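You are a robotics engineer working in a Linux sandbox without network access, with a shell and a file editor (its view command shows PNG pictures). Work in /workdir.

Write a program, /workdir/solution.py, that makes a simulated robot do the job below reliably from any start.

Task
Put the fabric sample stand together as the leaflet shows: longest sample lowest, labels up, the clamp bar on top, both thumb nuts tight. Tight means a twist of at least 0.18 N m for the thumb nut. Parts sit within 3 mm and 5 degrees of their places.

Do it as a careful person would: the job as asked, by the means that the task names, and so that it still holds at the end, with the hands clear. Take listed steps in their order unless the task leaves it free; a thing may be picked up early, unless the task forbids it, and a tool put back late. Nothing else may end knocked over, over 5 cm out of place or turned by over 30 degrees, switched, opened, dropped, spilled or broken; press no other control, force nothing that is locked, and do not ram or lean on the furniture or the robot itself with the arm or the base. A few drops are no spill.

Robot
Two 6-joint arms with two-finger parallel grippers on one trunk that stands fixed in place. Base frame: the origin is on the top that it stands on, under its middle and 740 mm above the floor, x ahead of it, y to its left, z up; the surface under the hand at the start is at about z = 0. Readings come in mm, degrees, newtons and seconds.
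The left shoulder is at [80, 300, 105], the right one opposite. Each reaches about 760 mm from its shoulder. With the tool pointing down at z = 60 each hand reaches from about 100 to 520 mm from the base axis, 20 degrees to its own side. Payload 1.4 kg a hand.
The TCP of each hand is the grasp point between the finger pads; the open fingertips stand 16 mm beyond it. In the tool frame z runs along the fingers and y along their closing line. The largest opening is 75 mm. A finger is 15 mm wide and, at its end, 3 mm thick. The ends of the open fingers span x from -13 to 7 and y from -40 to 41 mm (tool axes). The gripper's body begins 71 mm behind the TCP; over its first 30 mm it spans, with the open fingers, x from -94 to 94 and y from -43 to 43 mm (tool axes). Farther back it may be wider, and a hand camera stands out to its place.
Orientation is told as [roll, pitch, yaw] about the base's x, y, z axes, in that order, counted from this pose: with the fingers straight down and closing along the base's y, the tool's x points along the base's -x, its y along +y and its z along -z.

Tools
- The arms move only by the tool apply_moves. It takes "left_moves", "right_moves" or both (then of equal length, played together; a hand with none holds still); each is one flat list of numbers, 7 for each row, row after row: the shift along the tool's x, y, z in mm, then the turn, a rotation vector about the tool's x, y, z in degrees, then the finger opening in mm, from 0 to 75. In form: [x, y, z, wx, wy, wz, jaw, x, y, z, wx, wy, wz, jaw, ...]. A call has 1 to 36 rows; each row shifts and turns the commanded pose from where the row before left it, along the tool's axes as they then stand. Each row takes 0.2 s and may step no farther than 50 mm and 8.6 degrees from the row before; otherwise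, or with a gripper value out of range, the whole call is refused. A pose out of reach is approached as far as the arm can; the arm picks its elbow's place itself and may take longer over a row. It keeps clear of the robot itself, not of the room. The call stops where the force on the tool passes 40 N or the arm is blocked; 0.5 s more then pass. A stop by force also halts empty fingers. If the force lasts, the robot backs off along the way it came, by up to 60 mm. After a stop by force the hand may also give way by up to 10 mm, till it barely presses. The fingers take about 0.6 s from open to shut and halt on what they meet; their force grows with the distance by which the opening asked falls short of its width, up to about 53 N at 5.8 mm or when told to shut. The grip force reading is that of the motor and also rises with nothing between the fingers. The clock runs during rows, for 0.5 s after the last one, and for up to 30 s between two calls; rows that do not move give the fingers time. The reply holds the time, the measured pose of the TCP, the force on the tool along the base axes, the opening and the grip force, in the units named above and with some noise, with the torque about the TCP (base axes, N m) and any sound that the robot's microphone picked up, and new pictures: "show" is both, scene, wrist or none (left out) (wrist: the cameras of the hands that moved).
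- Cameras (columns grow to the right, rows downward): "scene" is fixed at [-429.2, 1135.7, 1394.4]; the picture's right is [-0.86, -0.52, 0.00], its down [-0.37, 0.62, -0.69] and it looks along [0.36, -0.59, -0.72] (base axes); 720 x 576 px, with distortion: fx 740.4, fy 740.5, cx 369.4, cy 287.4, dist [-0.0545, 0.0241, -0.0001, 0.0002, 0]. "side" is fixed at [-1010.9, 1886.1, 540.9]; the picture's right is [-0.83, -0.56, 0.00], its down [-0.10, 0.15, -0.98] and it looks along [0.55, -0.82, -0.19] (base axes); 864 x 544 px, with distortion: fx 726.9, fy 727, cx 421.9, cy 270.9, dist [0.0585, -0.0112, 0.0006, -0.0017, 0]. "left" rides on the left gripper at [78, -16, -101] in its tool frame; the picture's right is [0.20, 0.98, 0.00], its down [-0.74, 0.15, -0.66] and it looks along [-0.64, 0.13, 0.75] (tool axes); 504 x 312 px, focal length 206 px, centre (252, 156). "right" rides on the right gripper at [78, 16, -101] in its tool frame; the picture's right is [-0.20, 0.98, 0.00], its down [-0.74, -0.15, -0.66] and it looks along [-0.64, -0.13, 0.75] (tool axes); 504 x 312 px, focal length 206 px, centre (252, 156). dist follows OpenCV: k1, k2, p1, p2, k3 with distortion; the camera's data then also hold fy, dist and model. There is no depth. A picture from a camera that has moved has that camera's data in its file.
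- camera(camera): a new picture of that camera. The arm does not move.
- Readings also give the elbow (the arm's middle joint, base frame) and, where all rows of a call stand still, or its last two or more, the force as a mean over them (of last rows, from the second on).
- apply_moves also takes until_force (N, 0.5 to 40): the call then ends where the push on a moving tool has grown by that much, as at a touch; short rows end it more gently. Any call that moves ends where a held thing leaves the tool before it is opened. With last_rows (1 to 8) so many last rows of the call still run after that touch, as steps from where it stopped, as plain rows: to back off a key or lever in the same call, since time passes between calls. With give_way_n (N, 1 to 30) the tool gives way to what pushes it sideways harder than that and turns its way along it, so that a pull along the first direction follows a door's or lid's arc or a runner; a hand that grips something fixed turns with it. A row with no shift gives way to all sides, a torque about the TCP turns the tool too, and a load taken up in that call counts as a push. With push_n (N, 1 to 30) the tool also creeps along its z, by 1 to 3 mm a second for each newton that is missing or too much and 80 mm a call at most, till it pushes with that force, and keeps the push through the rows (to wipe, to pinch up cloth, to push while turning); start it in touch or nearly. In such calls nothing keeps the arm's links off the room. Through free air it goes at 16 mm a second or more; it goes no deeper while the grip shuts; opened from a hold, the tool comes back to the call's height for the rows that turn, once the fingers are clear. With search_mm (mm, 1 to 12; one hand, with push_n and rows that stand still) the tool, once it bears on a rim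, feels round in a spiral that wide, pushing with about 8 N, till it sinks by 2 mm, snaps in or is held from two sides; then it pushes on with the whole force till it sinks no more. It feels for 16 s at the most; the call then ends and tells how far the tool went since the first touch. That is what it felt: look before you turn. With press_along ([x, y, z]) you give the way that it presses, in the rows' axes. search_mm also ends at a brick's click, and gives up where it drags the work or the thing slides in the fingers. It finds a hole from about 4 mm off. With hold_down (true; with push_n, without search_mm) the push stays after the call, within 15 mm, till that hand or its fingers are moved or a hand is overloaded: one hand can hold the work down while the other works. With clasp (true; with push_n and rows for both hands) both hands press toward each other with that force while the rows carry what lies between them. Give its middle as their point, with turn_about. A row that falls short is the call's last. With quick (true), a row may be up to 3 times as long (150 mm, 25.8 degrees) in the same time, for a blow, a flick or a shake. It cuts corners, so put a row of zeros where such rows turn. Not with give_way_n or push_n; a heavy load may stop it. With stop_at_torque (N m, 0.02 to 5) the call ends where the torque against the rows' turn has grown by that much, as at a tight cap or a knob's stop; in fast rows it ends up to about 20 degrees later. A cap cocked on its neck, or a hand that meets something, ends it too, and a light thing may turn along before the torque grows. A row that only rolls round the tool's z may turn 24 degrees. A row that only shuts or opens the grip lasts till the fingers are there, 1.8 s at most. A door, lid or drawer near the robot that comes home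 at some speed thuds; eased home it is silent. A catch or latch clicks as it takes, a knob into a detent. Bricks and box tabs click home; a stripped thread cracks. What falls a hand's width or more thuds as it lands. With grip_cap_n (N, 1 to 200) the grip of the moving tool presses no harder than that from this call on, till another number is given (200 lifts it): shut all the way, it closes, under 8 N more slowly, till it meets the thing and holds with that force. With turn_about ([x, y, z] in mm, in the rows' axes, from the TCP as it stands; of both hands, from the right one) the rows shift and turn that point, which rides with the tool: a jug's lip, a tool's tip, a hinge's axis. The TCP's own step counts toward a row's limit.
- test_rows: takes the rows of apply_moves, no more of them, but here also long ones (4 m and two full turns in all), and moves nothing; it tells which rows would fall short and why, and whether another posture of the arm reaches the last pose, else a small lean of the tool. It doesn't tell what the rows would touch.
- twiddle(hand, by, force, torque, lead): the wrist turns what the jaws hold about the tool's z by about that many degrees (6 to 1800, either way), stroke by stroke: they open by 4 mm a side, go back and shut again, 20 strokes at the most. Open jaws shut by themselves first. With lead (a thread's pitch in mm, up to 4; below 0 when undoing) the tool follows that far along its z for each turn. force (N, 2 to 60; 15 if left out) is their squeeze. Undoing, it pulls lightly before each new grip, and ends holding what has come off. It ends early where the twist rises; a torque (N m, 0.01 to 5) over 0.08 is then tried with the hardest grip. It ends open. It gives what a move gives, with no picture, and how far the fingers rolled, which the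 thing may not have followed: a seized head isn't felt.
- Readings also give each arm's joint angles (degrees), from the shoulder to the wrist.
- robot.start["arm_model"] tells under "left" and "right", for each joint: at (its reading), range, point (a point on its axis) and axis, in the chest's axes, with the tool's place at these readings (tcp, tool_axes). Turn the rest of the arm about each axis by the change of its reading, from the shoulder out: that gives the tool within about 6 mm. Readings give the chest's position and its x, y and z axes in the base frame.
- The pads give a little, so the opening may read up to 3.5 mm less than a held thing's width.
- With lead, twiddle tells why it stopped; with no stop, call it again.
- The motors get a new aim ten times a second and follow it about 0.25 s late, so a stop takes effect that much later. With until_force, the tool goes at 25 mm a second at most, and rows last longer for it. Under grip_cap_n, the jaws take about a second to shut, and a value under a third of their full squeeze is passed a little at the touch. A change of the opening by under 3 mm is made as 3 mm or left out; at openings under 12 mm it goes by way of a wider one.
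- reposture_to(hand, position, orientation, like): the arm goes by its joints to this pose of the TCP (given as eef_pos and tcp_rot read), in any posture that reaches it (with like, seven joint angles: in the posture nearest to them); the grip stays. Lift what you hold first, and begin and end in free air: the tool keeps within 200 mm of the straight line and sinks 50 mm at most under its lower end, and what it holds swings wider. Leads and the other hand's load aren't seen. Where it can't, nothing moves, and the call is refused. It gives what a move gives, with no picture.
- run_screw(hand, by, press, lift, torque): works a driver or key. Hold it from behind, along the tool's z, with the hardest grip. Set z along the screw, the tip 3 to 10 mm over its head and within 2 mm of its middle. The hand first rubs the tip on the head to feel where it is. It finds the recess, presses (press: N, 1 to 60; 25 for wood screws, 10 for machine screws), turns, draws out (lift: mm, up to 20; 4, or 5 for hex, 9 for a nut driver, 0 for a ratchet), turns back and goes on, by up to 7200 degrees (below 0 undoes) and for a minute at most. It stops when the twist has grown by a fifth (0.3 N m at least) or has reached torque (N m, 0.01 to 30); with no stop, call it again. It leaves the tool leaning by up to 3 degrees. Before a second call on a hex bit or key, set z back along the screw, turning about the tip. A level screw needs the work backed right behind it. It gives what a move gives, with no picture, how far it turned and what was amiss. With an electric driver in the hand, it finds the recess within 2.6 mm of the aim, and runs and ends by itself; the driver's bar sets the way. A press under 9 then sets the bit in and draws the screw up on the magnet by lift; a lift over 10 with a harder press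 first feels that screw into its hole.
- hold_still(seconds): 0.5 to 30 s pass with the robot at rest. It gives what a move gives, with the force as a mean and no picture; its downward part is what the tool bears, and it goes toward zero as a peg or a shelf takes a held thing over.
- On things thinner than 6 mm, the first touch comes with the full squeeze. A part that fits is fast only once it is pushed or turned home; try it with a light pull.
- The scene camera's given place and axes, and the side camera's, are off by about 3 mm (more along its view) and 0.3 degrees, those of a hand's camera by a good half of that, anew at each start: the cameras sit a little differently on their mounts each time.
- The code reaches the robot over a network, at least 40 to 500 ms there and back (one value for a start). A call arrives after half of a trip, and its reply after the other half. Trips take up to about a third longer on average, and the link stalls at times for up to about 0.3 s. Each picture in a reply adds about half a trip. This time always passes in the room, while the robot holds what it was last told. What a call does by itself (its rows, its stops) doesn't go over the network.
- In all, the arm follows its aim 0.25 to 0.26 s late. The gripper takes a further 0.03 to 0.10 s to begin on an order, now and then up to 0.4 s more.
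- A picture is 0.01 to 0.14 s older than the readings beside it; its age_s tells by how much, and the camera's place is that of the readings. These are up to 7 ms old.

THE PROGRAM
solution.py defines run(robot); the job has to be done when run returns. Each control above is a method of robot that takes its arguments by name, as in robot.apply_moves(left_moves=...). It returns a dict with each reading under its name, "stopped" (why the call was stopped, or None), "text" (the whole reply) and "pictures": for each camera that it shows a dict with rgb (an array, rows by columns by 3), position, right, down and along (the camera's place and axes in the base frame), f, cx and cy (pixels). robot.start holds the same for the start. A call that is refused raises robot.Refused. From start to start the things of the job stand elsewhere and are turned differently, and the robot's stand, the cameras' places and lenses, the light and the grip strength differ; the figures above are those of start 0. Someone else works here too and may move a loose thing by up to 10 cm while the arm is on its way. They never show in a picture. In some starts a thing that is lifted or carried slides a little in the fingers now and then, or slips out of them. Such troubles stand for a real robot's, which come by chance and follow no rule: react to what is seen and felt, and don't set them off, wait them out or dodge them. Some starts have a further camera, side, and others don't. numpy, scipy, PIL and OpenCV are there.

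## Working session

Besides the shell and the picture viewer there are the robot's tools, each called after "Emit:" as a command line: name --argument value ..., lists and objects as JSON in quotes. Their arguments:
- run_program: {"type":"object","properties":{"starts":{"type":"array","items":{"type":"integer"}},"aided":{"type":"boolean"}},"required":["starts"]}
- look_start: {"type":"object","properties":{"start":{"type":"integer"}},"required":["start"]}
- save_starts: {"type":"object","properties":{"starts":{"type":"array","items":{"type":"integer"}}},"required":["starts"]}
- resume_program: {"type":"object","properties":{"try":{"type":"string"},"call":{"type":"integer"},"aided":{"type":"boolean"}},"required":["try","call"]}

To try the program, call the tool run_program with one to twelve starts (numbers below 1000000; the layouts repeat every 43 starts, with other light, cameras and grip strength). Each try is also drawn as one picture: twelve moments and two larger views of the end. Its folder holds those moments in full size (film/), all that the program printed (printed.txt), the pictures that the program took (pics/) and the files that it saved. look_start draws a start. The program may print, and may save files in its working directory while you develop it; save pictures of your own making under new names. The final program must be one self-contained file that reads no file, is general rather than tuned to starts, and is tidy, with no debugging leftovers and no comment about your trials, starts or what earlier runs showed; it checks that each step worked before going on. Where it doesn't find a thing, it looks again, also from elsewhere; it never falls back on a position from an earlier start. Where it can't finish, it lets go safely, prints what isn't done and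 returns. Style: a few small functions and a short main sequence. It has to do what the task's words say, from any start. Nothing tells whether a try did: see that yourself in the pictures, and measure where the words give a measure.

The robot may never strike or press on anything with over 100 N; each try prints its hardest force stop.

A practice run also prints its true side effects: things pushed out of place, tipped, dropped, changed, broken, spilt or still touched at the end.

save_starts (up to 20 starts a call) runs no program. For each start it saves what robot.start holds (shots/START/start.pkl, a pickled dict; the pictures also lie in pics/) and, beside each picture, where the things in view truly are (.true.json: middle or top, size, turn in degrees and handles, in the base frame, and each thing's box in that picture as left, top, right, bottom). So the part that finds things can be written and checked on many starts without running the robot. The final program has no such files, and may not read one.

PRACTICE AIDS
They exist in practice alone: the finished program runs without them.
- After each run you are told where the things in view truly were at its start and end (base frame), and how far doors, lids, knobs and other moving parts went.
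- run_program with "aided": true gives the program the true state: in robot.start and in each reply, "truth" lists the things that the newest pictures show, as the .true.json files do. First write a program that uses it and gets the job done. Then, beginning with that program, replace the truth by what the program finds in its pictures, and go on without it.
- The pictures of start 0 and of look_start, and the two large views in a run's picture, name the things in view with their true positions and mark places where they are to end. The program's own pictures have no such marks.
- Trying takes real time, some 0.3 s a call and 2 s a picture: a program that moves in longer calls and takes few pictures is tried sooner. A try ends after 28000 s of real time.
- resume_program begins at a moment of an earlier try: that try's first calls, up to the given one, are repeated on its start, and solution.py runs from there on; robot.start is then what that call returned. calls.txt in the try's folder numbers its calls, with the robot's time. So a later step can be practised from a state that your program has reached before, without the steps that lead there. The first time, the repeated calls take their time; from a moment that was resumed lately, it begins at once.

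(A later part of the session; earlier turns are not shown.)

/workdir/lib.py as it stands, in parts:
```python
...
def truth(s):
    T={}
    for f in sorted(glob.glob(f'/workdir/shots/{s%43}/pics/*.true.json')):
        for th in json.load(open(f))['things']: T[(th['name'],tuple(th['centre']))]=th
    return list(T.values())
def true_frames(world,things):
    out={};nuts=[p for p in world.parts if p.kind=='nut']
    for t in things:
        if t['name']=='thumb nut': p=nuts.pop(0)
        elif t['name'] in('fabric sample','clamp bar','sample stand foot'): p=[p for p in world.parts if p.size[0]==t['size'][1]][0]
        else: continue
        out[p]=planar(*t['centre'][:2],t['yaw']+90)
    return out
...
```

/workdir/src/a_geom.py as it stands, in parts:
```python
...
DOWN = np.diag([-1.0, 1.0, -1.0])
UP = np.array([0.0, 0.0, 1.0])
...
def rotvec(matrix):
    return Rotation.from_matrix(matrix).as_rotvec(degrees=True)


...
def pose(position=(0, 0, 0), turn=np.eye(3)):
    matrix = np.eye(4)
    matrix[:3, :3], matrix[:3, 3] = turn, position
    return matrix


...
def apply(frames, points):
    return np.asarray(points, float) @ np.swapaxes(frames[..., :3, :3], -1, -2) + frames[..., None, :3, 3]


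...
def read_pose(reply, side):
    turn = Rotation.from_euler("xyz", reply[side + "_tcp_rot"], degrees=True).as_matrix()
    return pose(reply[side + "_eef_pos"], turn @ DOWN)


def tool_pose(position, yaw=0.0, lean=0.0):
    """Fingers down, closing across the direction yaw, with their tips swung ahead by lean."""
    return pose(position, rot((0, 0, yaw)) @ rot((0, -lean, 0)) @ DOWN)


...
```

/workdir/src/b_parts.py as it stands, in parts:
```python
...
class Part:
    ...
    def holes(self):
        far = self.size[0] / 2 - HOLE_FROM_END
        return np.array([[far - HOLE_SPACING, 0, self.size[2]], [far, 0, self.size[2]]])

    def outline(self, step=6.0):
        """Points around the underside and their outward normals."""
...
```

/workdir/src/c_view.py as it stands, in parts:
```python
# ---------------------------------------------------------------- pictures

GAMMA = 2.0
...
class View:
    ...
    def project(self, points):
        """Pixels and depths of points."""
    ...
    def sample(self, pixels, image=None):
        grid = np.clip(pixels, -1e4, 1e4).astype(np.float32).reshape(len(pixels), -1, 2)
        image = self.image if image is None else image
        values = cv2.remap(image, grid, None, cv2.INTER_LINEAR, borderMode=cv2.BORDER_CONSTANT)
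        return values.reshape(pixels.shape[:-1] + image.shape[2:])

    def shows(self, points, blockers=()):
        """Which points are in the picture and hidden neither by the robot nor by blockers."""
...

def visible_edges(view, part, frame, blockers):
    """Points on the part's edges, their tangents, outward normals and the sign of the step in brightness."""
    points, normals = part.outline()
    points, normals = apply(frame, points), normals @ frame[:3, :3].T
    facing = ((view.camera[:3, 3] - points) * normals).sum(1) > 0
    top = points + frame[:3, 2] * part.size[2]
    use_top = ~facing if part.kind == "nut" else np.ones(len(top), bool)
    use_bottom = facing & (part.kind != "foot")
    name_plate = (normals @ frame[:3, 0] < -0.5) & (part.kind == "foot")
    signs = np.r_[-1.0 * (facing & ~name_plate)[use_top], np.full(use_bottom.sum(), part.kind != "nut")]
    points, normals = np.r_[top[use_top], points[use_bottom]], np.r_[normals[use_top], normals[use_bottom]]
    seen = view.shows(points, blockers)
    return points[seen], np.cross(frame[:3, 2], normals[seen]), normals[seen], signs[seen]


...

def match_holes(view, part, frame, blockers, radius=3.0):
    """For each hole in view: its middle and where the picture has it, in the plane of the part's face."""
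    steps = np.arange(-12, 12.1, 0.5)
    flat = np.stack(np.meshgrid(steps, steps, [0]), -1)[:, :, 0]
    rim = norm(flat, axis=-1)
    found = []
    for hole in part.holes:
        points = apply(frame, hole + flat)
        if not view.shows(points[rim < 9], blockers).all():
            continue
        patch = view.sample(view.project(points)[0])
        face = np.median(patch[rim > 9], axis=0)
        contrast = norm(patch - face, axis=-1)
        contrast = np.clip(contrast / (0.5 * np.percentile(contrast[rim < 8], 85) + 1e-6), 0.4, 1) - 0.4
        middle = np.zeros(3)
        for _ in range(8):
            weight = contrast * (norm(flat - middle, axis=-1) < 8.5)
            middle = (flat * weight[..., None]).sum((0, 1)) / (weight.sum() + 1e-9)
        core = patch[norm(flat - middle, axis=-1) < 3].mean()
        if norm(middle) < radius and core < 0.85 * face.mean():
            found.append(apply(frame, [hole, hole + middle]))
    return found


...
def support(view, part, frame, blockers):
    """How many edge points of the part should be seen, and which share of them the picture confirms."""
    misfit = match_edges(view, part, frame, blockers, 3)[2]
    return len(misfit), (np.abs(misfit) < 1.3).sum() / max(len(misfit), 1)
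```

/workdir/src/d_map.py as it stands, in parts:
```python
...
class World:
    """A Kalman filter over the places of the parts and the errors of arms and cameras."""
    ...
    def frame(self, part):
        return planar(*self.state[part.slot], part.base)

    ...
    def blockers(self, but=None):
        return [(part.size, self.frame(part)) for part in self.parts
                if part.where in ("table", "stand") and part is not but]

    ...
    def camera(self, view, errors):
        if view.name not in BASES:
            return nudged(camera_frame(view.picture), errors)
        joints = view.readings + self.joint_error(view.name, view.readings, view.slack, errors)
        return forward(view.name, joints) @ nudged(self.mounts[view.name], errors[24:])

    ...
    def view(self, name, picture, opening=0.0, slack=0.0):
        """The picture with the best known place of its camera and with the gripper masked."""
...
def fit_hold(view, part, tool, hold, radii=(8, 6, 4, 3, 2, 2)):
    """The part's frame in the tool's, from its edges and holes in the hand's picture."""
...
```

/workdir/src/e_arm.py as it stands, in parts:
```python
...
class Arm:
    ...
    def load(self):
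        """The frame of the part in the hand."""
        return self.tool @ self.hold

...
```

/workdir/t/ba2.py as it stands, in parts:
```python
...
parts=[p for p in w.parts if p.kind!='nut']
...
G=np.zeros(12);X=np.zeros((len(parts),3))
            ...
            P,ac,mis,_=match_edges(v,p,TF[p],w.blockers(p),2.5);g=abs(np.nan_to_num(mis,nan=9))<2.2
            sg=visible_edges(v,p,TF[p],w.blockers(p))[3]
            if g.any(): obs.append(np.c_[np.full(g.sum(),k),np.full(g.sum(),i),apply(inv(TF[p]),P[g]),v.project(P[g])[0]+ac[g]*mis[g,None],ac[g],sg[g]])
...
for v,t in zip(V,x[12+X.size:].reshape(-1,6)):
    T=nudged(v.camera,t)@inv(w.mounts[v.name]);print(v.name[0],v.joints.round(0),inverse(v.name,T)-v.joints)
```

Emit:
run_program --starts '[0]' --aided true

```text
start 0: the program ran to its end; ended at 282 s after 150 calls; force stops 0; side effects: samples blue is still touched; samples teal is still touched; picture: runs/010_start0/film.png
truly, at the start (base frame, mm): fabric sample middle [326.0, -241.0, 4.0], turned -90.0 degrees; fabric sample middle [351.0, 142.0, 4.0], turned -87.0 degrees; fabric sample middle [382.0, 447.0, 4.0], turned 46.0 degrees; fabric sample middle [361.0, -112.0, 4.0], turned -113.0 degrees; fabric sample middle [425.0, 258.0, 4.0], turned -91.0 degrees; fabric sample middle [448.0, -393.0, 4.0], turned -140.0 degrees; fabric sample middle [239.0, -382.0, 4.0], turned 53.0 degrees; clamp bar middle [121.0, -56.0, 5.0], turned 132.0 degrees; thumb nut middle [84.0, 121.0, 9.0], turned -24.0 degrees; thumb nut middle [500.0, -70.0, 9.0], turned -24.0 degrees; sample stand foot middle [365.0, 20.0, 49.0], turned -90.0 degrees; sample stand leaflet middle [662.0, 22.0, 133.0], turned -90.0 degrees
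truly, at the end (base frame, mm): fabric sample middle [334.0, -301.0, 138.0], turned -91.0 degrees; fabric sample middle [325.0, 289.0, 133.0], turned -89.0 degrees; fabric sample middle [382.0, 447.0, 4.0], turned 46.0 degrees; fabric sample middle [361.0, -112.0, 4.0], turned -113.0 degrees; fabric sample middle [425.0, 258.0, 4.0], turned -91.0 degrees; fabric sample middle [448.0, -393.0, 4.0], turned -140.0 degrees; fabric sample middle [239.0, -382.0, 4.0], turned 53.0 degrees; clamp bar middle [121.0, -56.0, 5.0], turned 132.0 degrees; thumb nut middle [84.0, 121.0, 9.0], turned -24.0 degrees; thumb nut middle [500.0, -70.0, 9.0], turned -24.0 degrees; sample stand foot middle [365.0, 20.0, 49.0], turned -90.0 degrees; sample stand leaflet middle [662.0, 22.0, 133.0], turned -90.0 degrees
```

```bash
cd /workdir && cat $(ls -d runs/* | tail -1)/dbg.txt | cut -c1-330
```

```text
[2] tool change [-2.49  0.06  1.31  0.2   0.02 -0.29] [('foot', 36.0, 0.97), ('navy', 47.0, 0.96), ('yell', 48.0, 0.9), ('beig', 99.0, 0.64), ('seco', 30.0, 0.87)]
[4] tool change [-0.37 -0.69  0.07  0.08 -0.06  0.06] [('foot', 16.0, 0.62), ('navy', 60.0, 0.98), ('yell', 56.0, 0.88), ('beig', 69.0, 0.49), ('seco', 30.0, 0.63)]
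[4]   settle [ 0.24  0.48  1.54 -2.47 -0.16  0.21] [ 0.62  0.79 -7.73 -0.14 -0.47  0.36]
[5]   settle [ 0.16 -0.06  0.03  0.36  0.03 -0.16] [-1.74  0.74 -0.24  0.03  0.33  0.03]
[6]   settle [-0.06  0.05 -0.07  0.11  0.19  0.25] [-0.13  0.05 -0.    0.05  0.12  0.25]
[7] down 8 [-2.06 -0.57  7.96 -0.12  0.04  0.1 ] [0.6, 0.9, 0.9]
[8] down 0 [ 0.22  0.25  3.2   0.06 -0.16  0.22] [-1.7, 0.5, 6.8]
[9] down -4 [ 0.73  0.03  3.18  0.04 -0.22 -0.22] [-4.2, 1.4, 11.6]
[10] grip 48.8 52.7 [ 2.34 -1.47  3.17 -0.23 -0.72 -0.45]
[13] hold change [ 0.82 -0.57  0.14  0.07  0.4  -0.72] (41, np.float64(0.8536585365853658))
[13] tool change [-1.61  2.1  -2.83 -0.3   0.32  0.43] [('foot', 33.0, 0.73), ('teal', 28.0, 0.96), ('beig', 61.0, 0.74)]
[14]   settle [-0.11  0.06  1.83 -1.65  0.26  0.16] [ 0.51  0.24 -8.64 -0.07  0.35  0.12]
[15]   settle [ 0.28 -0.14  1.05 -0.61 -0.04  0.16] [-2.27  0.6  -3.84 -0.32  0.18  0.41]
[16]   settle [ 0.21  0.01  0.47 -0.06 -0.17 -0.2 ] [-1.81  0.08 -2.4  -0.33  0.18 -0.02]
[17]   settle [ 0.07  0.04 -0.69  0.87  0.14  0.01] [-1.47 -0.16  2.48 -0.07  0.25  0.12]
[18]   settle [-0.01 -0.07  0.13 -0.28  0.05  0.49] [ 0.43  0.18  0.06 -0.03 -0.12  0.45]
[19]   settle [-0.    0.05 -0.02  0.52 -0.3   0.2 ] [-0.83 -2.29 -0.6  -0.68  0.18  0.09]
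[21] ins 98 [ 0.02 -0.34 99.82 -0.2  -0.15  0.04] [1.2, 1.2, -0.2] [[362.0, 19.0, 102.0]]
[22] ins 92 [ 1.97  1.37 98.8   0.75 -0.98 -0.17] [0.8, 0.3, 2.5] [[364.0, 21.0, 101.0]]
[23] search 17.500000000000004 [ 1.65  2.47 97.72  2.09 -0.38 -0.01] [-5.9, -1.3, 6.5] ['clock: 42.7', 'the right tool went since the first touch: [-1.4, 1.3, 0.0]']
[24] hold change [-3.76  0.65  2.68  0.31  0.49 -0.38] (39, np.float64(0.8461538461538461))
[24] tool change [-0.27  0.14 -1.02 -0.08  0.05 -0.13] [('teal', 36.0, 1.0), ('yell', 61.0, 0.77), ('red ', 38.0, 0.97), ('seco', 18.0, 0.89)]
[24] after [-2.01  3.3  99.7   2.37  0.09 -0.59] [[363.0, 23.0, 101.0]]
[25] up [  7.82   7.48 100.84   0.7   -0.32   0.24] [ 0.7  -0.6  -2.76  4.4  -1.2   0.24]
[26] repost [-0.08 -0.02  0.1  -0.03  0.09  0.05] 45.9 ['clock: 45.9']
[27]   settle [-0.08 -1.43  2.17 -1.03 -0.   -0.1 ] [-2.04 -3.01  0.96  0.25 -0.2  -0.17]
[28]   settle [-0.04 -0.38  0.36  0.02 -0.   -0.13] [-0.73 -1.18  1.17  0.06 -0.01 -0.16]
[29]   settle [-0.01 -0.18  0.02  0.27  0.01 -0.13] [-0.83 -0.86  1.07 -0.02  0.09 -0.12]
[30]   settle [-0.02 -0.07 -0.13  0.13  0.07 -0.13] [-0.1   0.09  1.06  0.15 -0.   -0.11]
[31]   settle [-0.02  0.16 -0.12 -0.15  0.12 -0.17] [ 0.65  1.04 -0.54  0.24 -0.   -0.13]
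[32]   settle [ 0.   -0.12  0.73 -0.29 -0.16  0.36] [-0.64 -1.57 -2.54 -0.49  0.12  0.27]
[34] ins 98 [  2.77   0.92 100.78   0.29  -0.1    0.1 ] [-0.3, 1.6, 2.9] [[368.0, 20.0, 101.0]]
[35] ins 92 [  2.83   0.88 100.89   0.75  -0.57   0.14] [0.5, 2.2, 2.8] [[369.0, 19.0, 101.0]]
[36] search 16.89999999999999 [ 3.56  0.34 99.34  2.21 -1.53  1.39] [-1.9, 3.1, 7.2] ['clock: 72.1', 'the right tool went since the first touch: [-0.1, 0.5, 0.1]']
[37] hold change [-0.62 -0.14  0.37  1.4   0.03  0.1 ] (39, np.float64(0.7692307692307693))
[37] tool change [ 0.11 -0.37 -0.66 -0.18  0.04  0.13] [('teal', 33.0, 1.0), ('yell', 53.0, 0.91), ('red ', 37.0, 0.86), ('seco', 18.0, 0.89)]
[37] after [ 3.14 -0.31 99.18  3.46 -1.49  1.59] [[369.0, 19.0, 100.0]]
[38] up [  7.99 -11.39 109.94  -1.9   -0.77  -0.84] [ 1.26  1.23 -3.95  2.71  0.81 -1.25]
[39] repost [ 0.04  0.09 -0.08 -0.26 -0.02 -0.05] 75.2 ['clock: 75.2']
[40]   settle [ 0.05 -0.92  2.44 -2.21  0.02 -0.07] [ 0.15  0.81 -3.51  0.55 -0.48 -0.01]
[41]   settle [ 0.02  0.1  -0.23  0.12 -0.14 -0.  ] [ 0.38  0.04  0.31 -0.09 -0.1  -0.02]
[42]   settle [-0.01  0.14 -0.45  0.13  0.04 -0.  ] [ 0.71  0.79  1.08  0.15 -0.1   0.  ]
[43]   settle [-0.03  0.12 -0.05 -0.32  0.12  0.04] [ 0.99  1.18 -0.53  0.24 -0.09  0.05]
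[44]   settle [-0.06  0.08  0.26  0.19  0.1   0.08] [-1.04 -1.38 -2.15 -0.35  0.44  0.05]
[45]   settle [-0.    0.02 -0.41  0.14 -0.18  0.14] [ 0.95  0.14  1.87 -0.   -0.29  0.07]
[47] ins 98 [  0.98  -2.75 101.52   0.22  -0.49  -0.24] [1.6, 2.0, 1.0] [[367.0, 17.0, 101.0]]
[48] ins 92 [  0.77  -2.18 100.41   0.38  -0.6   -0.2 ] [0.2, 0.1, 7.3] [[367.0, 17.0, 101.0]]
[49] search 16.799999999999997 [ 1.85 -4.04 99.88  1.44  0.55  1.02] [-4.6, 0.6, 9.9] ['clock: 101.3', 'the right tool went since the first touch: [-1.2, 1.1, -0.2]']
[50] hold change [ 1.31 -0.16 -0.66 -0.89 -0.16  0.07] (40, np.float64(0.675))
[50] tool change [-1.1   1.42  0.04  0.1   0.02  0.16] [('foot', 21.0, 0.9), ('teal', 37.0, 0.97), ('yell', 57.0, 0.89), ('red ', 38.0, 0.92), ('seco', 10.0, 0.7)]
[50] after [ 2.17 -2.83 99.46  0.68  0.4   1.23] [[366.0, 17.0, 102.0]]
[51] up [  9.56  -0.34 100.99  -0.13  -0.46  -0.19] [ 0.99 -0.66 -3.02  4.17 -0.66 -1.23]
[52] repost [-0.1  -0.07  0.17 -0.2   0.11  0.12] 104.4 ['clock: 104.4']
[53]   settle [-0.1  -0.29  2.09 -1.75 -0.02  0.18] [ 0.62 -0.76 -7.08 -0.14  0.03  0.06]
[54]   settle [ 0.02  0.11  0.18  0.13 -0.25  0.05] [-0.39 -1.31 -1.77 -0.49  0.12 -0.02]
[55]   settle [-0.   -0.04  0.18  0.06  0.18 -0.18] [-0.97 -0.16 -0.75  0.05  0.26 -0.11]
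[56]   settle [ 0.11 -0.02 -0.13 -0.5  -0.31 -0.17] [ 1.76  1.95  1.28  0.34 -0.66 -0.14]
[57]   settle [ 0.01 -0.01  1.14 -0.4  -0.09  0.18] [-1.45 -1.89 -5.43 -0.67  0.44  0.15]
[58]   settle [ 0.    0.07  0.3   0.5   0.08 -0.37] [-2.31 -1.74 -2.5  -0.4   0.64 -0.3 ]
[60] ins 98 [ -1.55   2.75 101.41   0.2   -0.16  -0.32] [2.4, 1.8, 1.5] [[365.0, 20.0, 101.0]]
[61] ins 92 [ -1.55   2.72 100.66   0.8   -0.76  -0.27] [0.6, 1.2, 1.9] [[365.0, 20.0, 101.0]]
[62] STOP stopped in row 2 (right hand): it sank and bears again, or is held from two sides; the commanded pose is now the measured one clock: 136.2
left_eef_pos: [398.0, 294.3, 127.5]
left_tcp_rot: [-0.6, 0.1, 0.1]
left_ft_force: [0.3, -1.6, -0.1]
left_mean force: [0.04, -0.02, 0.0]
left_moment: [0.01, 0.01, 0.01]
left_width: 75.0
left_finger_force: 0.0
left_joint angles: [0.6, 25.0, 0.0, 73.5, 81.7, 89.4, 0.7]
left_elbow: [191.0, 
[62] search 22.099999999999994 [-3.81  2.77 35.36  1.41 -4.55  0.37] [0.4, 0.2, -0.8] ['clock: 136.2', 'the right tool went since the first touch: [-3.1, -0.5, -62.2]', 'stopped in row 2 (right hand): it sank and bears again, or is held from two sides; the commanded pose is now the measured one']
[63] hold change [ 0.23 -0.6  -1.73 -0.25 -0.95  0.59] (38, np.float64(0.9210526315789473))
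[63] tool change [ 1.39 -3.13 -1.81 -0.43  0.07 -0.31] [('foot', 38.0, 1.0), ('teal', 54.0, 0.96), ('yell', 67.0, 0.96), ('red ', 22.0, 0.91), ('seco', 10.0, 0.7)]
[63] after [-1.65 -1.04 32.26  0.78 -5.49  0.62] [[363.0, 20.0, 36.0]]
[64] up [ -3.01   2.03 121.13   0.19  -0.83  -0.34] [-0.52  1.55 -1.59  1.32  1.11 -0.34]
[65] repost [-0.03  0.06 -0.1  -0.13 -0.12 -0.1 ] 140.1 ['clock: 140.1']
[66]   settle [ 0.08  0.04  2.09 -1.73  0.21  0.29] [-0.67  0.89 -9.69 -0.27  0.42  0.4 ]
[67]   settle [-0.02 -0.02  0.19 -0.26  0.13 -0.06] [ 0.17  0.47 -0.63  0.18  0.02 -0.04]
[68]   settle [-0.02 -0.09  0.23 -0.09 -0.17 -0.12] [ 0.14 -0.69 -0.33 -0.1  -0.08 -0.18]
[69]   settle [-0.01  0.2  -0.18  0.23 -0.11 -0.31] [ 0.07 -0.24 -0.77 -0.12  0.09 -0.32]
[70]   settle [-0.03  0.05 -0.44  0.13  0.37 -0.09] [0.13 1.36 1.58 0.47 0.07 0.  ]
[71]   settle [-0.03  0.12 -0.62  0.23  0.15  0.09] [ 0.7   0.93  1.98  0.26 -0.08  0.1 ]
[73] ins 98 [-0.56  0.62 99.08  0.15  0.04 -0.1 ] [1.0, 2.4, 0.7] [[363.0, 22.0, 102.0]]
[74] ins 92 [ 0.28  0.15 98.54  0.38 -0.26 -0.18] [1.2, 2.6, 0.8] [[364.0, 22.0, 102.0]]
[75] search 17.400000000000006 [ 1.35 -0.43 96.77  2.46 -1.43  1.25] [-1.2, 2.5, 6.6] ['clock: 166.9', 'the right tool went since the first touch: [0.2, 0.3, 0.1]']
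[76] hold change [ 0.27  1.26  0.69  0.09  0.53 -0.32] (40, np.float64(0.875))
[76] tool change [-0.91  0.99  0.38  0.09  0.03  0.15] [('teal', 36.0, 0.97), ('yell', 58.0, 0.98), ('red ', 40.0, 0.9), ('seco', 20.0, 0.85)]
[76] after [ 0.63  2.22 98.6   2.78 -0.93  1.08] [[364.0, 22.0, 101.0]]
[81] tool change [-1.39  1.82 -1.61  1.31  0.54 -3.52] [('foot', 50.0, 0.74), ('teal', 36.0, 0.97), ('gree', 46.0, 0.8), ('red ', 82.0, 0.96), ('seco', 30.0, 0.83)]
[83] tool change [ 0.66  1.32  0.14 -0.    0.09  0.2 ] [('foot', 39.0, 0.74), ('teal', 51.0, 0.92), ('gree', 44.0, 0.75), ('red ', 67.0, 0.9)]
[83]   settle [-0.42  0.93  1.01 -2.75 -0.23 -0.71] [ 2.76 -4.63 -8.43 -0.25 -0.61 -1.15]
[84]   settle [-0.13  0.4  -0.57  0.7   0.24  0.28] [-0.18 -0.26 -0.21  0.32  0.37  0.22]
[85]   settle [ 0.09 -0.37 -0.33  0.33 -0.3  -0.49] [ 0.74 -0.33  3.6  -0.21 -0.2  -0.47]
[87] down 8 [-0.15 -0.94  8.51 -0.42 -0.28 -0.22] [-0.7, 0.4, 0.6]
[88] down 0 [ 0.47 -0.42  1.6  -0.01  0.27 -0.4 ] [-2.0, -1.4, 4.6]
[89] down -4 [ 0.47 -0.84  1.59  0.22  0.09 -0.34] [-1.0, 0.4, 3.0]
[90] grip 48.8 52.6 [ 1.46 -1.23  1.58  0.26 -0.2  -0.14]
[93] hold change [-0.53 -2.08  0.12  0.68  0.46 -0.44] (34, np.float64(0.9117647058823529))
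[93] tool change [ 0.51  0.08 -0.13 -0.03 -0.06  0.07] [('foot', 28.0, 0.82), ('gree', 26.0, 0.65), ('red ', 76.0, 0.92), ('seco', 30.0, 0.9)]
[94]   settle [-0.11 -0.85  2.52 -2.14  0.25  0.59] [-0.4  -0.29 -4.71 -0.38 -0.51  0.52]
[95]   settle [ 0.   -0.65  0.52 -0.2  -0.22 -0.08] [-1.34  0.38  2.32 -0.33 -0.11 -0.14]
[96]   settle [ 0.05 -0.19  0.34  0.17 -0.04 -0.12] [-1.33  1.61 -0.51  0.23  0.27 -0.06]
[97]   settle [-0.02 -0.19  0.48 -0.27  0.1  -0.18] [-0.45  0.69 -0.83  0.16 -0.04 -0.15]
[98]   settle [-0.14  0.26 -0.25 -0.14  0.1   0.35] [ 0.69 -1.97 -0.52 -0.17 -0.16  0.21]
[99]   settle [-0.01  0.09 -0.11 -0.12 -0.34 -0.19] [ 0.06 -1.31 -0.09 -0.25  0.09 -0.3 ]
[101] ins 98 [-0.54  0.28 99.65 -0.1   0.04 -0.12] [1.3, -1.3, 0.5] [[371.0, 21.0, 102.0]]
[102] ins 92 [-0.09  0.21 92.58  0.05  0.1  -0.09] [2.2, -2.3, 1.1] [[372.0, 21.0, 95.0]]
[103] up [ -0.47   1.04 118.69   0.12   0.    -0.13] [-0.12  0.62 -0.21  0.14  0.53 -0.3 ]
[104]   settle [-0.13 -0.24  2.89 -2.7   0.05 -0.  ] [  0.16  -1.24 -10.94   0.01  -0.06  -0.11]
[105]   settle [-0.07 -0.07  0.11 -0.35  0.22  0.03] [ 0.86 -0.62  0.35 -0.05 -0.37  0.04]
[106]   settle [-0.06  0.   -0.04  0.05  0.22  0.21] [ 0.03 -0.01  0.19  0.08 -0.12  0.2 ]
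[107]   settle [-0.03  0.44 -1.3   0.94 -0.24 -0.1 ] [ 0.16 -1.32  2.53 -0.08  0.21 -0.21]
[108]   settle [ 0.11  0.28 -1.2   0.85 -0.15 -0.1 ] [ 0.98 -0.19  3.35 -0.11  0.04 -0.04]
[109]   settle [ 0.04  0.21 -0.44  0.19  0.18 -0.16] [ 1.17  0.22  0.56  0.18 -0.14 -0.05]
[111] ins 98 [ 1.6   0.69 93.81  0.37  0.33  0.01] [-0.1, 0.4, -0.1] [[373.0, 21.0, 97.0]]
[112] ins 92 [ 1.81  0.13 92.61  0.15  0.28 -0.21] [1.4, -1.8, 1.1] [[373.0, 21.0, 95.0]]
[113] up [  2.56   0.18 117.31   0.07   0.07  -0.45] [ 0.31  0.99 -1.07  0.82 -0.32 -0.19]
[114]   settle [-0.14 -0.53  1.95 -1.62  0.31  0.43] [-0.45 -0.2  -4.6  -0.09 -0.34  0.36]
[115]   settle [-0.01 -0.12  0.04 -0.03 -0.3  -0.27] [-0.64 -0.52  0.63 -0.17  0.1  -0.36]
[116]   settle [ 0.03  0.23 -0.18  0.19 -0.11 -0.19] [-0.14  0.12 -1.02  0.16  0.25 -0.19]
[117]   settle [0.08 0.12 0.01 0.1  0.07 0.46] [ 0.22  0.62 -1.04 -0.    0.14  0.53]
[118]   settle [ 0.03 -0.31  0.19 -0.27  0.07 -0.03] [ 0.52  0.14  1.68 -0.19 -0.34  0.03]
[119]   settle [-0.09 -0.11 -0.17  0.12  0.21 -0.08] [ 0.01 -0.08  1.67  0.09 -0.25 -0.09]
[121] ins 98 [-0.75 -1.69 97.8   0.22  0.01  0.08] [-0.7, 0.9, 1.3] [[372.0, 19.0, 101.0]]
[122] ins 92 [ 0.22 -0.78 89.54  0.34  0.19  0.08] [0.0, -0.4, -0.6] [[372.0, 20.0, 93.0]]
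[123] up [  0.72  -2.54 116.2   -0.09  -0.15  -0.09] [-0.48  1.06 -1.39  1.18 -0.45 -0.2 ]
[124]   settle [-0.08 -0.46  1.43 -1.67  0.09  0.03] [ 0.98 -1.36 -2.49 -0.4  -0.6  -0.02]
[125]   settle [-0.02  0.11 -0.02  0.23  0.09  0.08] [-0.59  0.57 -0.91  0.23  0.19  0.08]
[126]   settle [ 0.09 -0.02 -0.43  0.25 -0.07  0.08] [ 0.74 -0.01  2.19 -0.21 -0.11  0.14]
[127]   settle [-0.02 -0.08  0.12 -0.29 -0.12  0.12] [ 0.23 -0.98  0.18 -0.3  -0.12  0.05]
[128]   settle [-0.02  0.05  0.05 -0.23 -0.12  0.12] [ 0.31 -1.04 -0.44 -0.23 -0.04  0.05]
[129]   settle [-0.02  0.03 -0.24  0.39  0.31  0.15] [-0.12  0.93  0.76  0.28 -0.04  0.22]
[131] ins 98 [ -1.91   0.05 102.58  -0.23  -0.27   0.06] [1.5, -2.2, 0.0] [[370.0, 20.0, 105.0]]
[132] ins 92 [-1.62 -0.07 98.96 -0.67 -0.59 -0.03] [1.5, -1.4, 3.1] [[370.0, 20.0, 101.0]]
[133] search 17.19999999999999 [ 0.29 -2.27 93.31 -1.74 -2.79 -0.69] [-0.8, 0.5, 6.8] ['clock: 247.6', 'the left tool went since the first touch: [3.1, -0.3, -2.3]']
[134] hold change [ 0.22 -0.51 -0.28  0.01 -0.16  0.02] (34, np.float64(0.9705882352941176))
[134] tool change [ 0.67  2.48 -0.02  0.27  0.02  0.11] [('yell', 6.0, 0.33), ('red ', 48.0, 0.94), ('seco', 30.0, 0.97)]
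[134] after [ 1.04 -0.37 93.03 -1.45 -2.91 -0.59] [[373.0, 20.0, 97.0]]
[135] up [ -1.65   1.41 101.8    0.6    0.56  -0.45] [ 0.32  0.34 -3.79  3.53 -0.36 -0.02]
[136] repost [ 0.04 -0.13  0.18 -0.31  0.03  0.07] 250.9 ['clock: 250.9']
[137]   settle [ 0.   -0.03  1.64 -1.71  0.07  0.11] [ 1.05 -0.67 -6.83 -0.06 -0.12  0.12]
[138]   settle [ 0.01  0.46 -0.77  0.08  0.07 -0.04] [ 2.18 -1.38  0.47 -0.07 -0.22 -0.  ]
[139]   settle [ 0.01  0.3  -0.6   0.3   0.09 -0.03] [ 1.02 -0.35  0.61  0.08 -0.06  0.02]
[140]   settle [ 0.    0.13  0.21 -0.08  0.11 -0.05] [-0.09  0.58 -2.02  0.27  0.14 -0.  ]
[141]   settle [ 0.02  0.01  0.1  -0.03 -0.24 -0.05] [-0.52 -0.23 -0.63 -0.1   0.2  -0.11]
[142]   settle [ 0.02 -0.24  0.06  0.13 -0.3  -0.19] [-1.07  0.14  1.3  -0.16  0.15 -0.26]
[144] ins 98 [  0.67  -1.21 100.41  -0.19   0.01  -0.28] [2.0, -2.4, 0.6] [[371.0, 17.0, 102.0]]
[145] ins 92 [ 0.88 -1.71 99.13 -0.65 -0.41 -0.2 ] [1.3, -0.5, 2.0] [[372.0, 17.0, 101.0]]
[146] search 17.5 [ 2.78 -2.68 96.48 -3.06 -3.22  1.26] [-1.8, -0.7, 6.0] ['clock: 277.7', 'the left tool went since the first touch: [0.7, 1.0, 1.2]']
[147] hold change [ 0.19 -0.52 -0.14 -0.11  0.02 -0.06] (34, np.float64(0.9411764705882353))
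[147] tool change [-0.36 -1.54  0.02 -0.14 -0.04 -0.09] [('red ', 49.0, 0.88), ('seco', 30.0, 0.83)]
[147] after [ 2.56 -4.78 96.35 -3.32 -3.23  1.1 ] [[373.0, 16.0, 100.0]]
```

```bash
cd /workdir && python3 - <<'EOF'
import cv2,numpy as np
ims=[cv2.imread(f'runs/010_start0/d{n:03d}.png')[:400,200:900] for n in (13,24,50,93)]
cv2.imwrite('v/m.png',cv2.resize(np.vstack([np.hstack(ims[:2]),np.hstack(ims[2:])]),None,fx=1.35,fy=1.35,interpolation=cv2.INTER_CUBIC))
EOF
```

```text
(no output)
```

View /workdir/v/m.png

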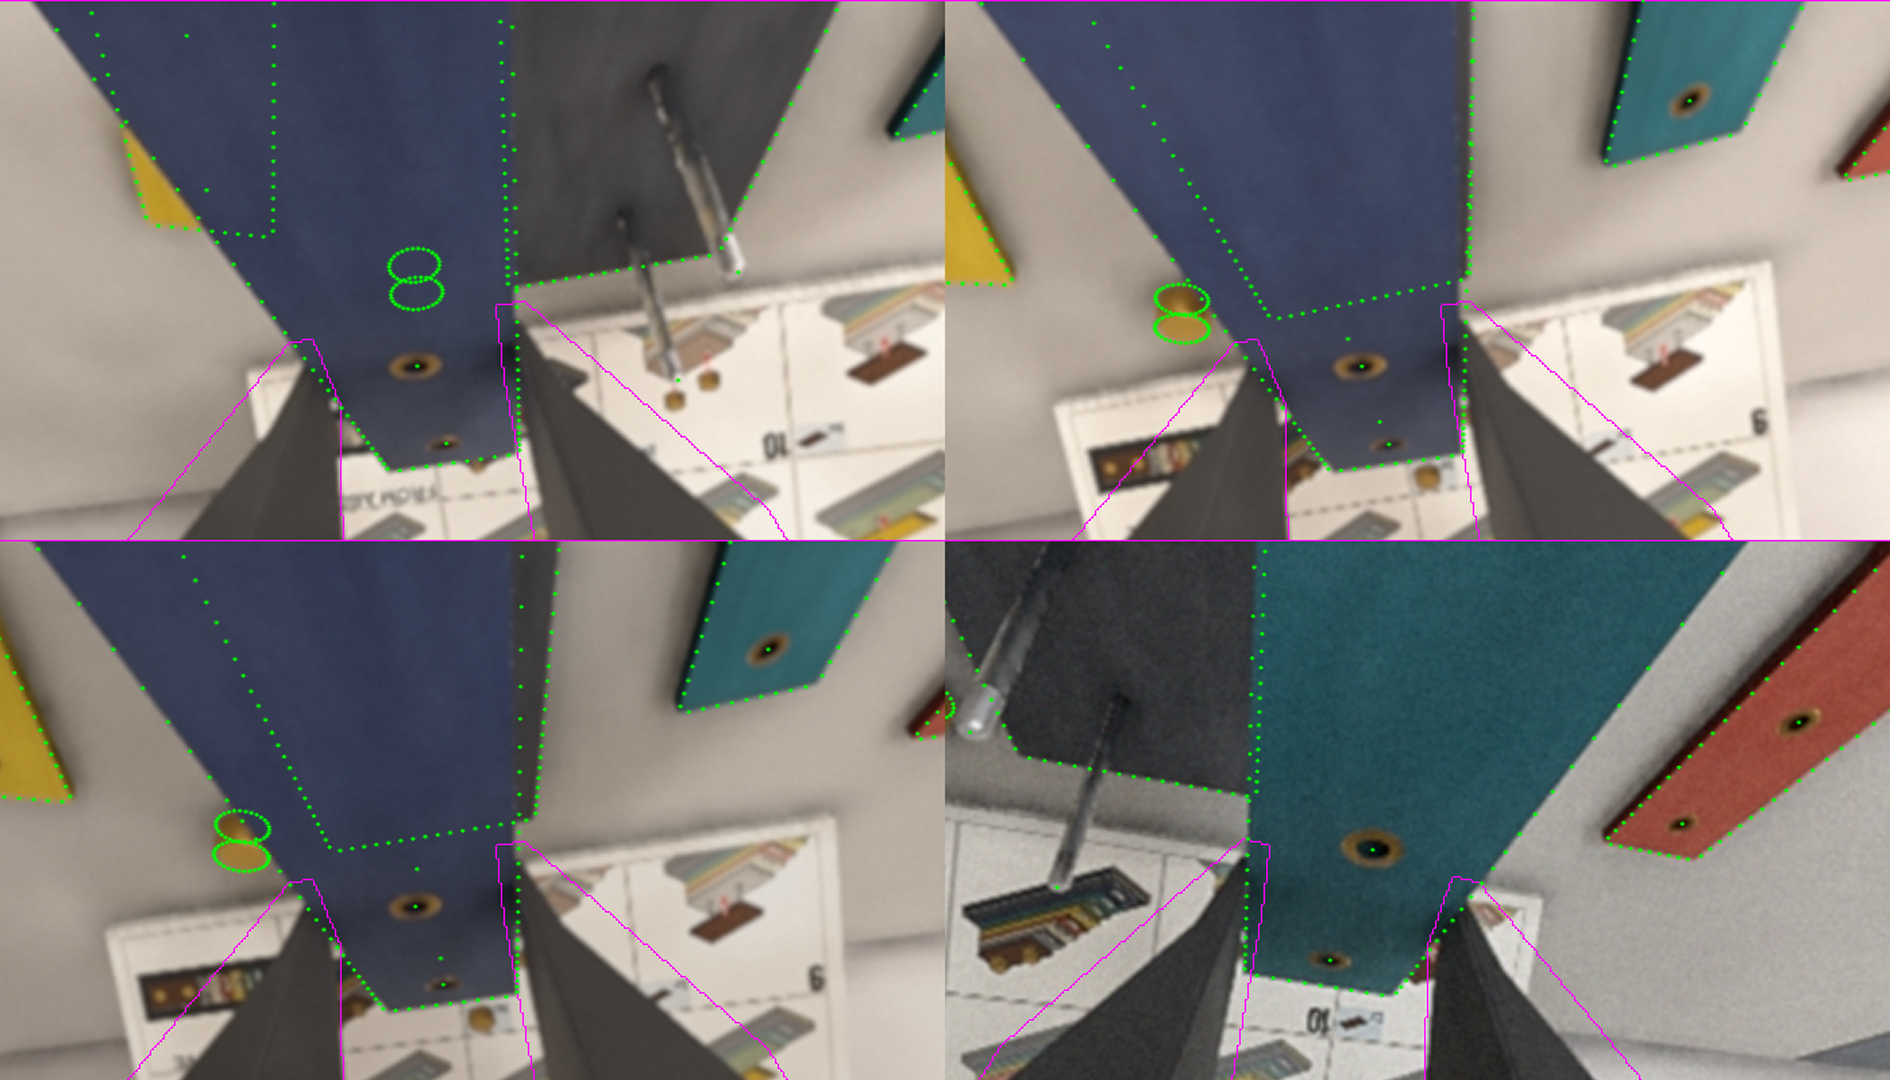

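```bash
cd /workdir && python3 - <<'EOF'
s=open('src/c_view.py').read()
old=s[s.index("def visible_edges"):s.index("def match_holes")]
new='''def tint(light):
    """Brightness and two hues on a log scale, scaled so that shade counts for little."""
    red, green, blue = np.moveaxis(np.log(light + 0.003) / GAMMA, -1, 0)
    return np.stack([(red + green + blue) / 9, red - green, blue - green], -1)


def face_tint(view, part, frame, blockers):
    """The tint of the part's upper face, or None where too little of it is in view."""
    points = apply(frame, part.outline()[0] * 0.6 + UP * part.size[2])
    points = points[view.shows(points, blockers)]
    return np.median(tint(view.sample(view.project(points)[0])), 0) if len(points) > 3 else None


def visible_edges(view, part, frame, blockers):
    """Points on the part's edges, their outward normals, and the sign of the step in brightness there."""
    points, normals = part.outline()
    points, normals = apply(frame, points), normals @ frame[:3, :3].T
    facing = ((view.camera[:3, 3] - points) * normals).sum(1) > 0
    top = points + frame[:3, 2] * part.size[2]
    use_top = ~facing if part.kind == "nut" else np.ones(len(top), bool)
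    use_bottom = facing & (part.kind != "foot")
    name_plate = (normals @ frame[:3, 0] < -0.5) & (part.kind == "foot")
    signs = np.r_[-1.0 * (facing & ~name_plate)[use_top], np.full(use_bottom.sum(), part.kind != "nut")]
    points, normals = np.r_[top[use_top], points[use_bottom]], np.r_[normals[use_top], normals[use_bottom]]
    seen = view.shows(points, blockers)
    return points[seen], normals[seen], signs[seen]


def match_edges(view, part, frame, blockers, radius):
    """Edge points, the image normals there, how far along them the picture has each edge (or nan), how clearly."""
    points, outward, signs = visible_edges(view, part, frame, blockers)
    if len(points) == 0:
        return points, np.zeros((0, 2)), np.zeros(0), np.zeros(0)
    pixels = view.project(points)[0]
    along = view.project(points + np.cross(frame[:3, 2], outward))[0] - pixels
    along /= norm(along, axis=1, keepdims=True) + 1e-9
    across = along[:, ::-1] * [-1, 1]
    across *= np.sign(((view.project(points + outward)[0] - pixels) * across).sum(1))[:, None]
    steps = np.arange(-radius - 3, radius + 3.1, 0.5)
    spread = np.arange(-1, 2) * (0.5 if part.kind == "nut" else 1.5)
    grid = pixels[:, None, None] + steps[:, None, None] * across[:, None, None] + spread[:, None] * along[:, None, None]
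    light, free = view.sample(grid).mean(2), view.sample(grid[:, :, 1], view.free) > 0
    inner, outer, steps = light[:, :-8], light[:, 8:], steps[4:-4]
    slope = (light[:, 5:-3] - light[:, 3:-5]) * 255 / GAMMA
    strength = np.where(signs[:, None] == 0, norm(slope, axis=2), signs[:, None] * slope.sum(2) / np.sqrt(3))
    gain = ((inner + outer).mean(2) / 2 + 0.003)**(1 / GAMMA - 1) * free[:, 3:-5] * free[:, 5:-3]
    appeal = strength * gain * np.exp(-0.5 * (steps / radius)**2)
    face = face_tint(view, part, frame, blockers)
    if face is not None and part.kind != "nut":
        unlike = np.where(signs[:, None] > 0, 0, norm(tint(inner) - face, axis=2))
        appeal /= 1 + (unlike / 0.12)**2
    appeal[:, 1:-1] *= (strength[:, 1:-1] >= strength[:, :-2]) & (strength[:, 1:-1] >= strength[:, 2:])
    each, peak = np.arange(len(points)), 1 + np.argmax(appeal[:, 1:-1], 1)
    before, best, after = (strength[each, peak + k] for k in (-1, 0, 1))
    offset = steps[peak] + 0.25 * (before - after) / np.minimum(before - 2 * best + after, -1e-6)
    clear = appeal[each, peak]
    return points, across, np.where(clear > 1.5, offset, np.nan), clear**2 / (clear**2 + 10**2)


'''
s=s.replace(old,new)
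s=s.replace("patch = view.sample(view.project(points)[0])\n","patch = view.sample(view.project(points)[0])**(1 / GAMMA)\n")
open('src/c_view.py','w').write(s)
s=open('t/ba2.py').read().replace('w.blockers(p))[3]','w.blockers(p))[2]').replace('v.joints','v.readings');open('t/ba2.py','w').write(s)
EOF
python3 t/ba2.py 6 11 9 2>/dev/null| head -5
cat > t/hold.py <<'EOF'
import sys;sys.path.insert(0,'/workdir')
from lib import *
for run,ns in(('009',(15,57)),('010',(10,90))):
  log=pickle.load(open(f'runs/{run}_start0/log.pkl','rb'))
  w=World(log[0]['reply']);TF=true_frames(w,truth(0));H={}
  for l in log:
    if l['name']!='camera':
        last=l['reply']
        if l.get('n') in ns:
            h=['right','left'][ns.index(l['n'])];p=w.parts[1+ns.index(l['n'])];H[h]=(p,inv(read_pose(last,h))@TF[p] if h=='right' else inv(tool_pose((60,0,3),0,25)@pose((0,0,-16))))
        continue
    h=l['kw']['camera']
    if h not in H: continue
    v=w.view(h,l['reply']['pictures'][h],last[h+'_width']);p,hold=H[h];T=v.camera@inv(w.mounts[h])
    hold=fit_hold(v,p,T,hold);F=T@hold;G=inv(hold)
    print(run,l['n'],h[0],G[:3,3]-[p.holes[0,0],0,0],rotvec(G[:3,:3]@DOWN),np.round(support(v,p,F,[]),2),[(apply(inv(F),x[1:])-apply(inv(F),x[:1]))[0,:2] for x in match_holes(v,p,F,[])])
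EOF
python3 t/hold.py
```

```text
sample dL,dW,dH [-0.2  -0.07  0.08] foot [-0.22 -0.24  0.09] f% -0.00020727874173878433 0.0002560171956043901 cxy [-0.46 -0.21] k1% [-0.   -0.03] med 0.126 15109
 sd [0.03 0.01 0.01 0.04 0.02 0.02 0.   0.03 0.06 0.   0.01 0.  ] [(-1, np.float64(0.04), np.float64(0.14)), (0, np.float64(0.01), np.float64(0.09)), (1, np.float64(-0.02), np.float64(0.13)), (-1, np.float64(0.05), np.float64(0.23)), (0, np.float64(-0.01), np.float64(0.15)), (1, np.float64(nan), np.float64(nan))]
[[-0.32  0.57  0.31  0.36 -0.41 -0.48 -0.62  0.22  0.37]
 [ 0.3  -0.82 -0.11  0.25 -0.47  0.1   0.53  0.46 -0.24]
 [-0.08 -0.39 -0.08  0.16  0.15  0.14  0.31 -0.06  0.4 ]]
009 16 r [-5.53 -0.93 18.86] [ -0.55 -26.27  -0.01] [40.  1.] [array([ 0.14, -0.06]), array([-0.56,  0.15])]
009 18 r [-5.91 -0.99 19.03] [ -0.46 -26.17  -0.06] [40.  1.] [array([ 0.15, -0.07]), array([-0.58,  0.22])]
009 20 r [-4.87 -1.03 18.49] [ -1.22 -26.12  -0.07] [40.    0.92] [array([ 0.17, -0.19]), array([-0.47,  0.31])]
009 32 r [-4.78 -1.12 18.59] [ -0.67 -26.07  -0.04] [39.    0.97] [array([ 0.1 , -0.07]), array([-0.23,  0.12])]
009 39 r [-5.02 -0.97 18.64] [ -0.64 -26.13   0.14] [40.    0.95] [array([ 0.1 , -0.07]), array([-0.18,  0.09])]
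009 41 r [-5.14 -0.97 18.66] [ -0.66 -26.13   0.14] [40.  1.] [array([ 0.09, -0.02]), array([-0.27,  0.07])]
009 58 l [21.19  1.77 16.54] [ -0.7  -25.78   0.15] [34.  1.] [array([-0.02, -0.05]), array([-0.03,  0.06])]
009 60 l [21.1   1.71 16.55] [ -0.29 -25.77   0.1 ] [34.    0.97] [array([-0.01, -0.03]), array([-0.12,  0.03])]
009 62 l [21.1   1.78 16.56] [ -0.77 -25.74   0.13] [34.  1.] [array([-0.03, -0.07]), array([0.01, 0.09])]
009 74 l [21.14  1.74 16.54] [ -0.58 -25.81   0.05] [34.  1.] [array([-0.02, -0.05]), array([-0.1 ,  0.05])]
009 81 l [21.14  1.73 16.55] [ -0.47 -25.86   0.06] [34.  1.] [array([-0.01, -0.04]), array([-0.08,  0.05])]
009 83 l [21.13  1.83 16.55] [ -0.56 -25.8    0.17] [34.    0.97] [array([-0.01, -0.03]), array([-0.11,  0.01])]
010 13 r [-6.37 -0.95 18.56] [ -1.1  -26.27   0.15] [40.   0.9] [array([ 0.16, -0.11]), array([-0.59,  0.17])]
010 24 r [-3.57 -1.3  17.01] [ -1.47 -26.74   0.96] [39.    0.95] [array([ 0.08, -0.13]), array([-0.11,  0.04])]
010 37 r [-6.55 -0.87 18.63] [ -0.84 -26.25   0.25] [40.    0.98] [array([0.07, 0.01]), array([-0.26, -0.04])]
010 50 r [-4.62 -1.24 17.49] [ -0.85 -26.7    0.8 ] [40.    0.75] [array([ 0.04, -0.02]), array([-0.06, -0.06])]
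010 63 r [-0.75 -1.31 17.95] [ -0.76 -25.11  -0.33] [40.    0.95] []
010 76 r [-4.72 -1.28 17.63] [ -1.18 -26.34   0.55] [40.   0.9] [array([ 0.1 , -0.12]), array([-0.27,  0.12])]
010 78 r [-6.51 -1.06 18.65] [ -0.32 -26.05   0.17] [40.    0.98] [array([0.05, 0.06]), array([-0.19, -0.06])]
010 93 l [20.79  1.74 16.59] [ -0.86 -25.56   0.43] [34.  1.] [array([-0.04, -0.11]), array([0.07, 0.12])]
010 134 l [20.71  1.79 16.77] [ -0.66 -25.54   0.29] [34.  1.] [array([-0.01, -0.04]), array([-0.09,  0.05])]
010 147 l [20.59  1.75 16.79] [ -0.54 -25.53   0.29] [34.    0.97] [array([-0.01, -0.05]), array([-0.1 ,  0.04])]
010 149 l [20.93  1.76 16.56] [ -0.28 -25.51   0.23] [34.  1.] [array([-0.01, -0.02]), array([-0.1 ,  0.02])]
```

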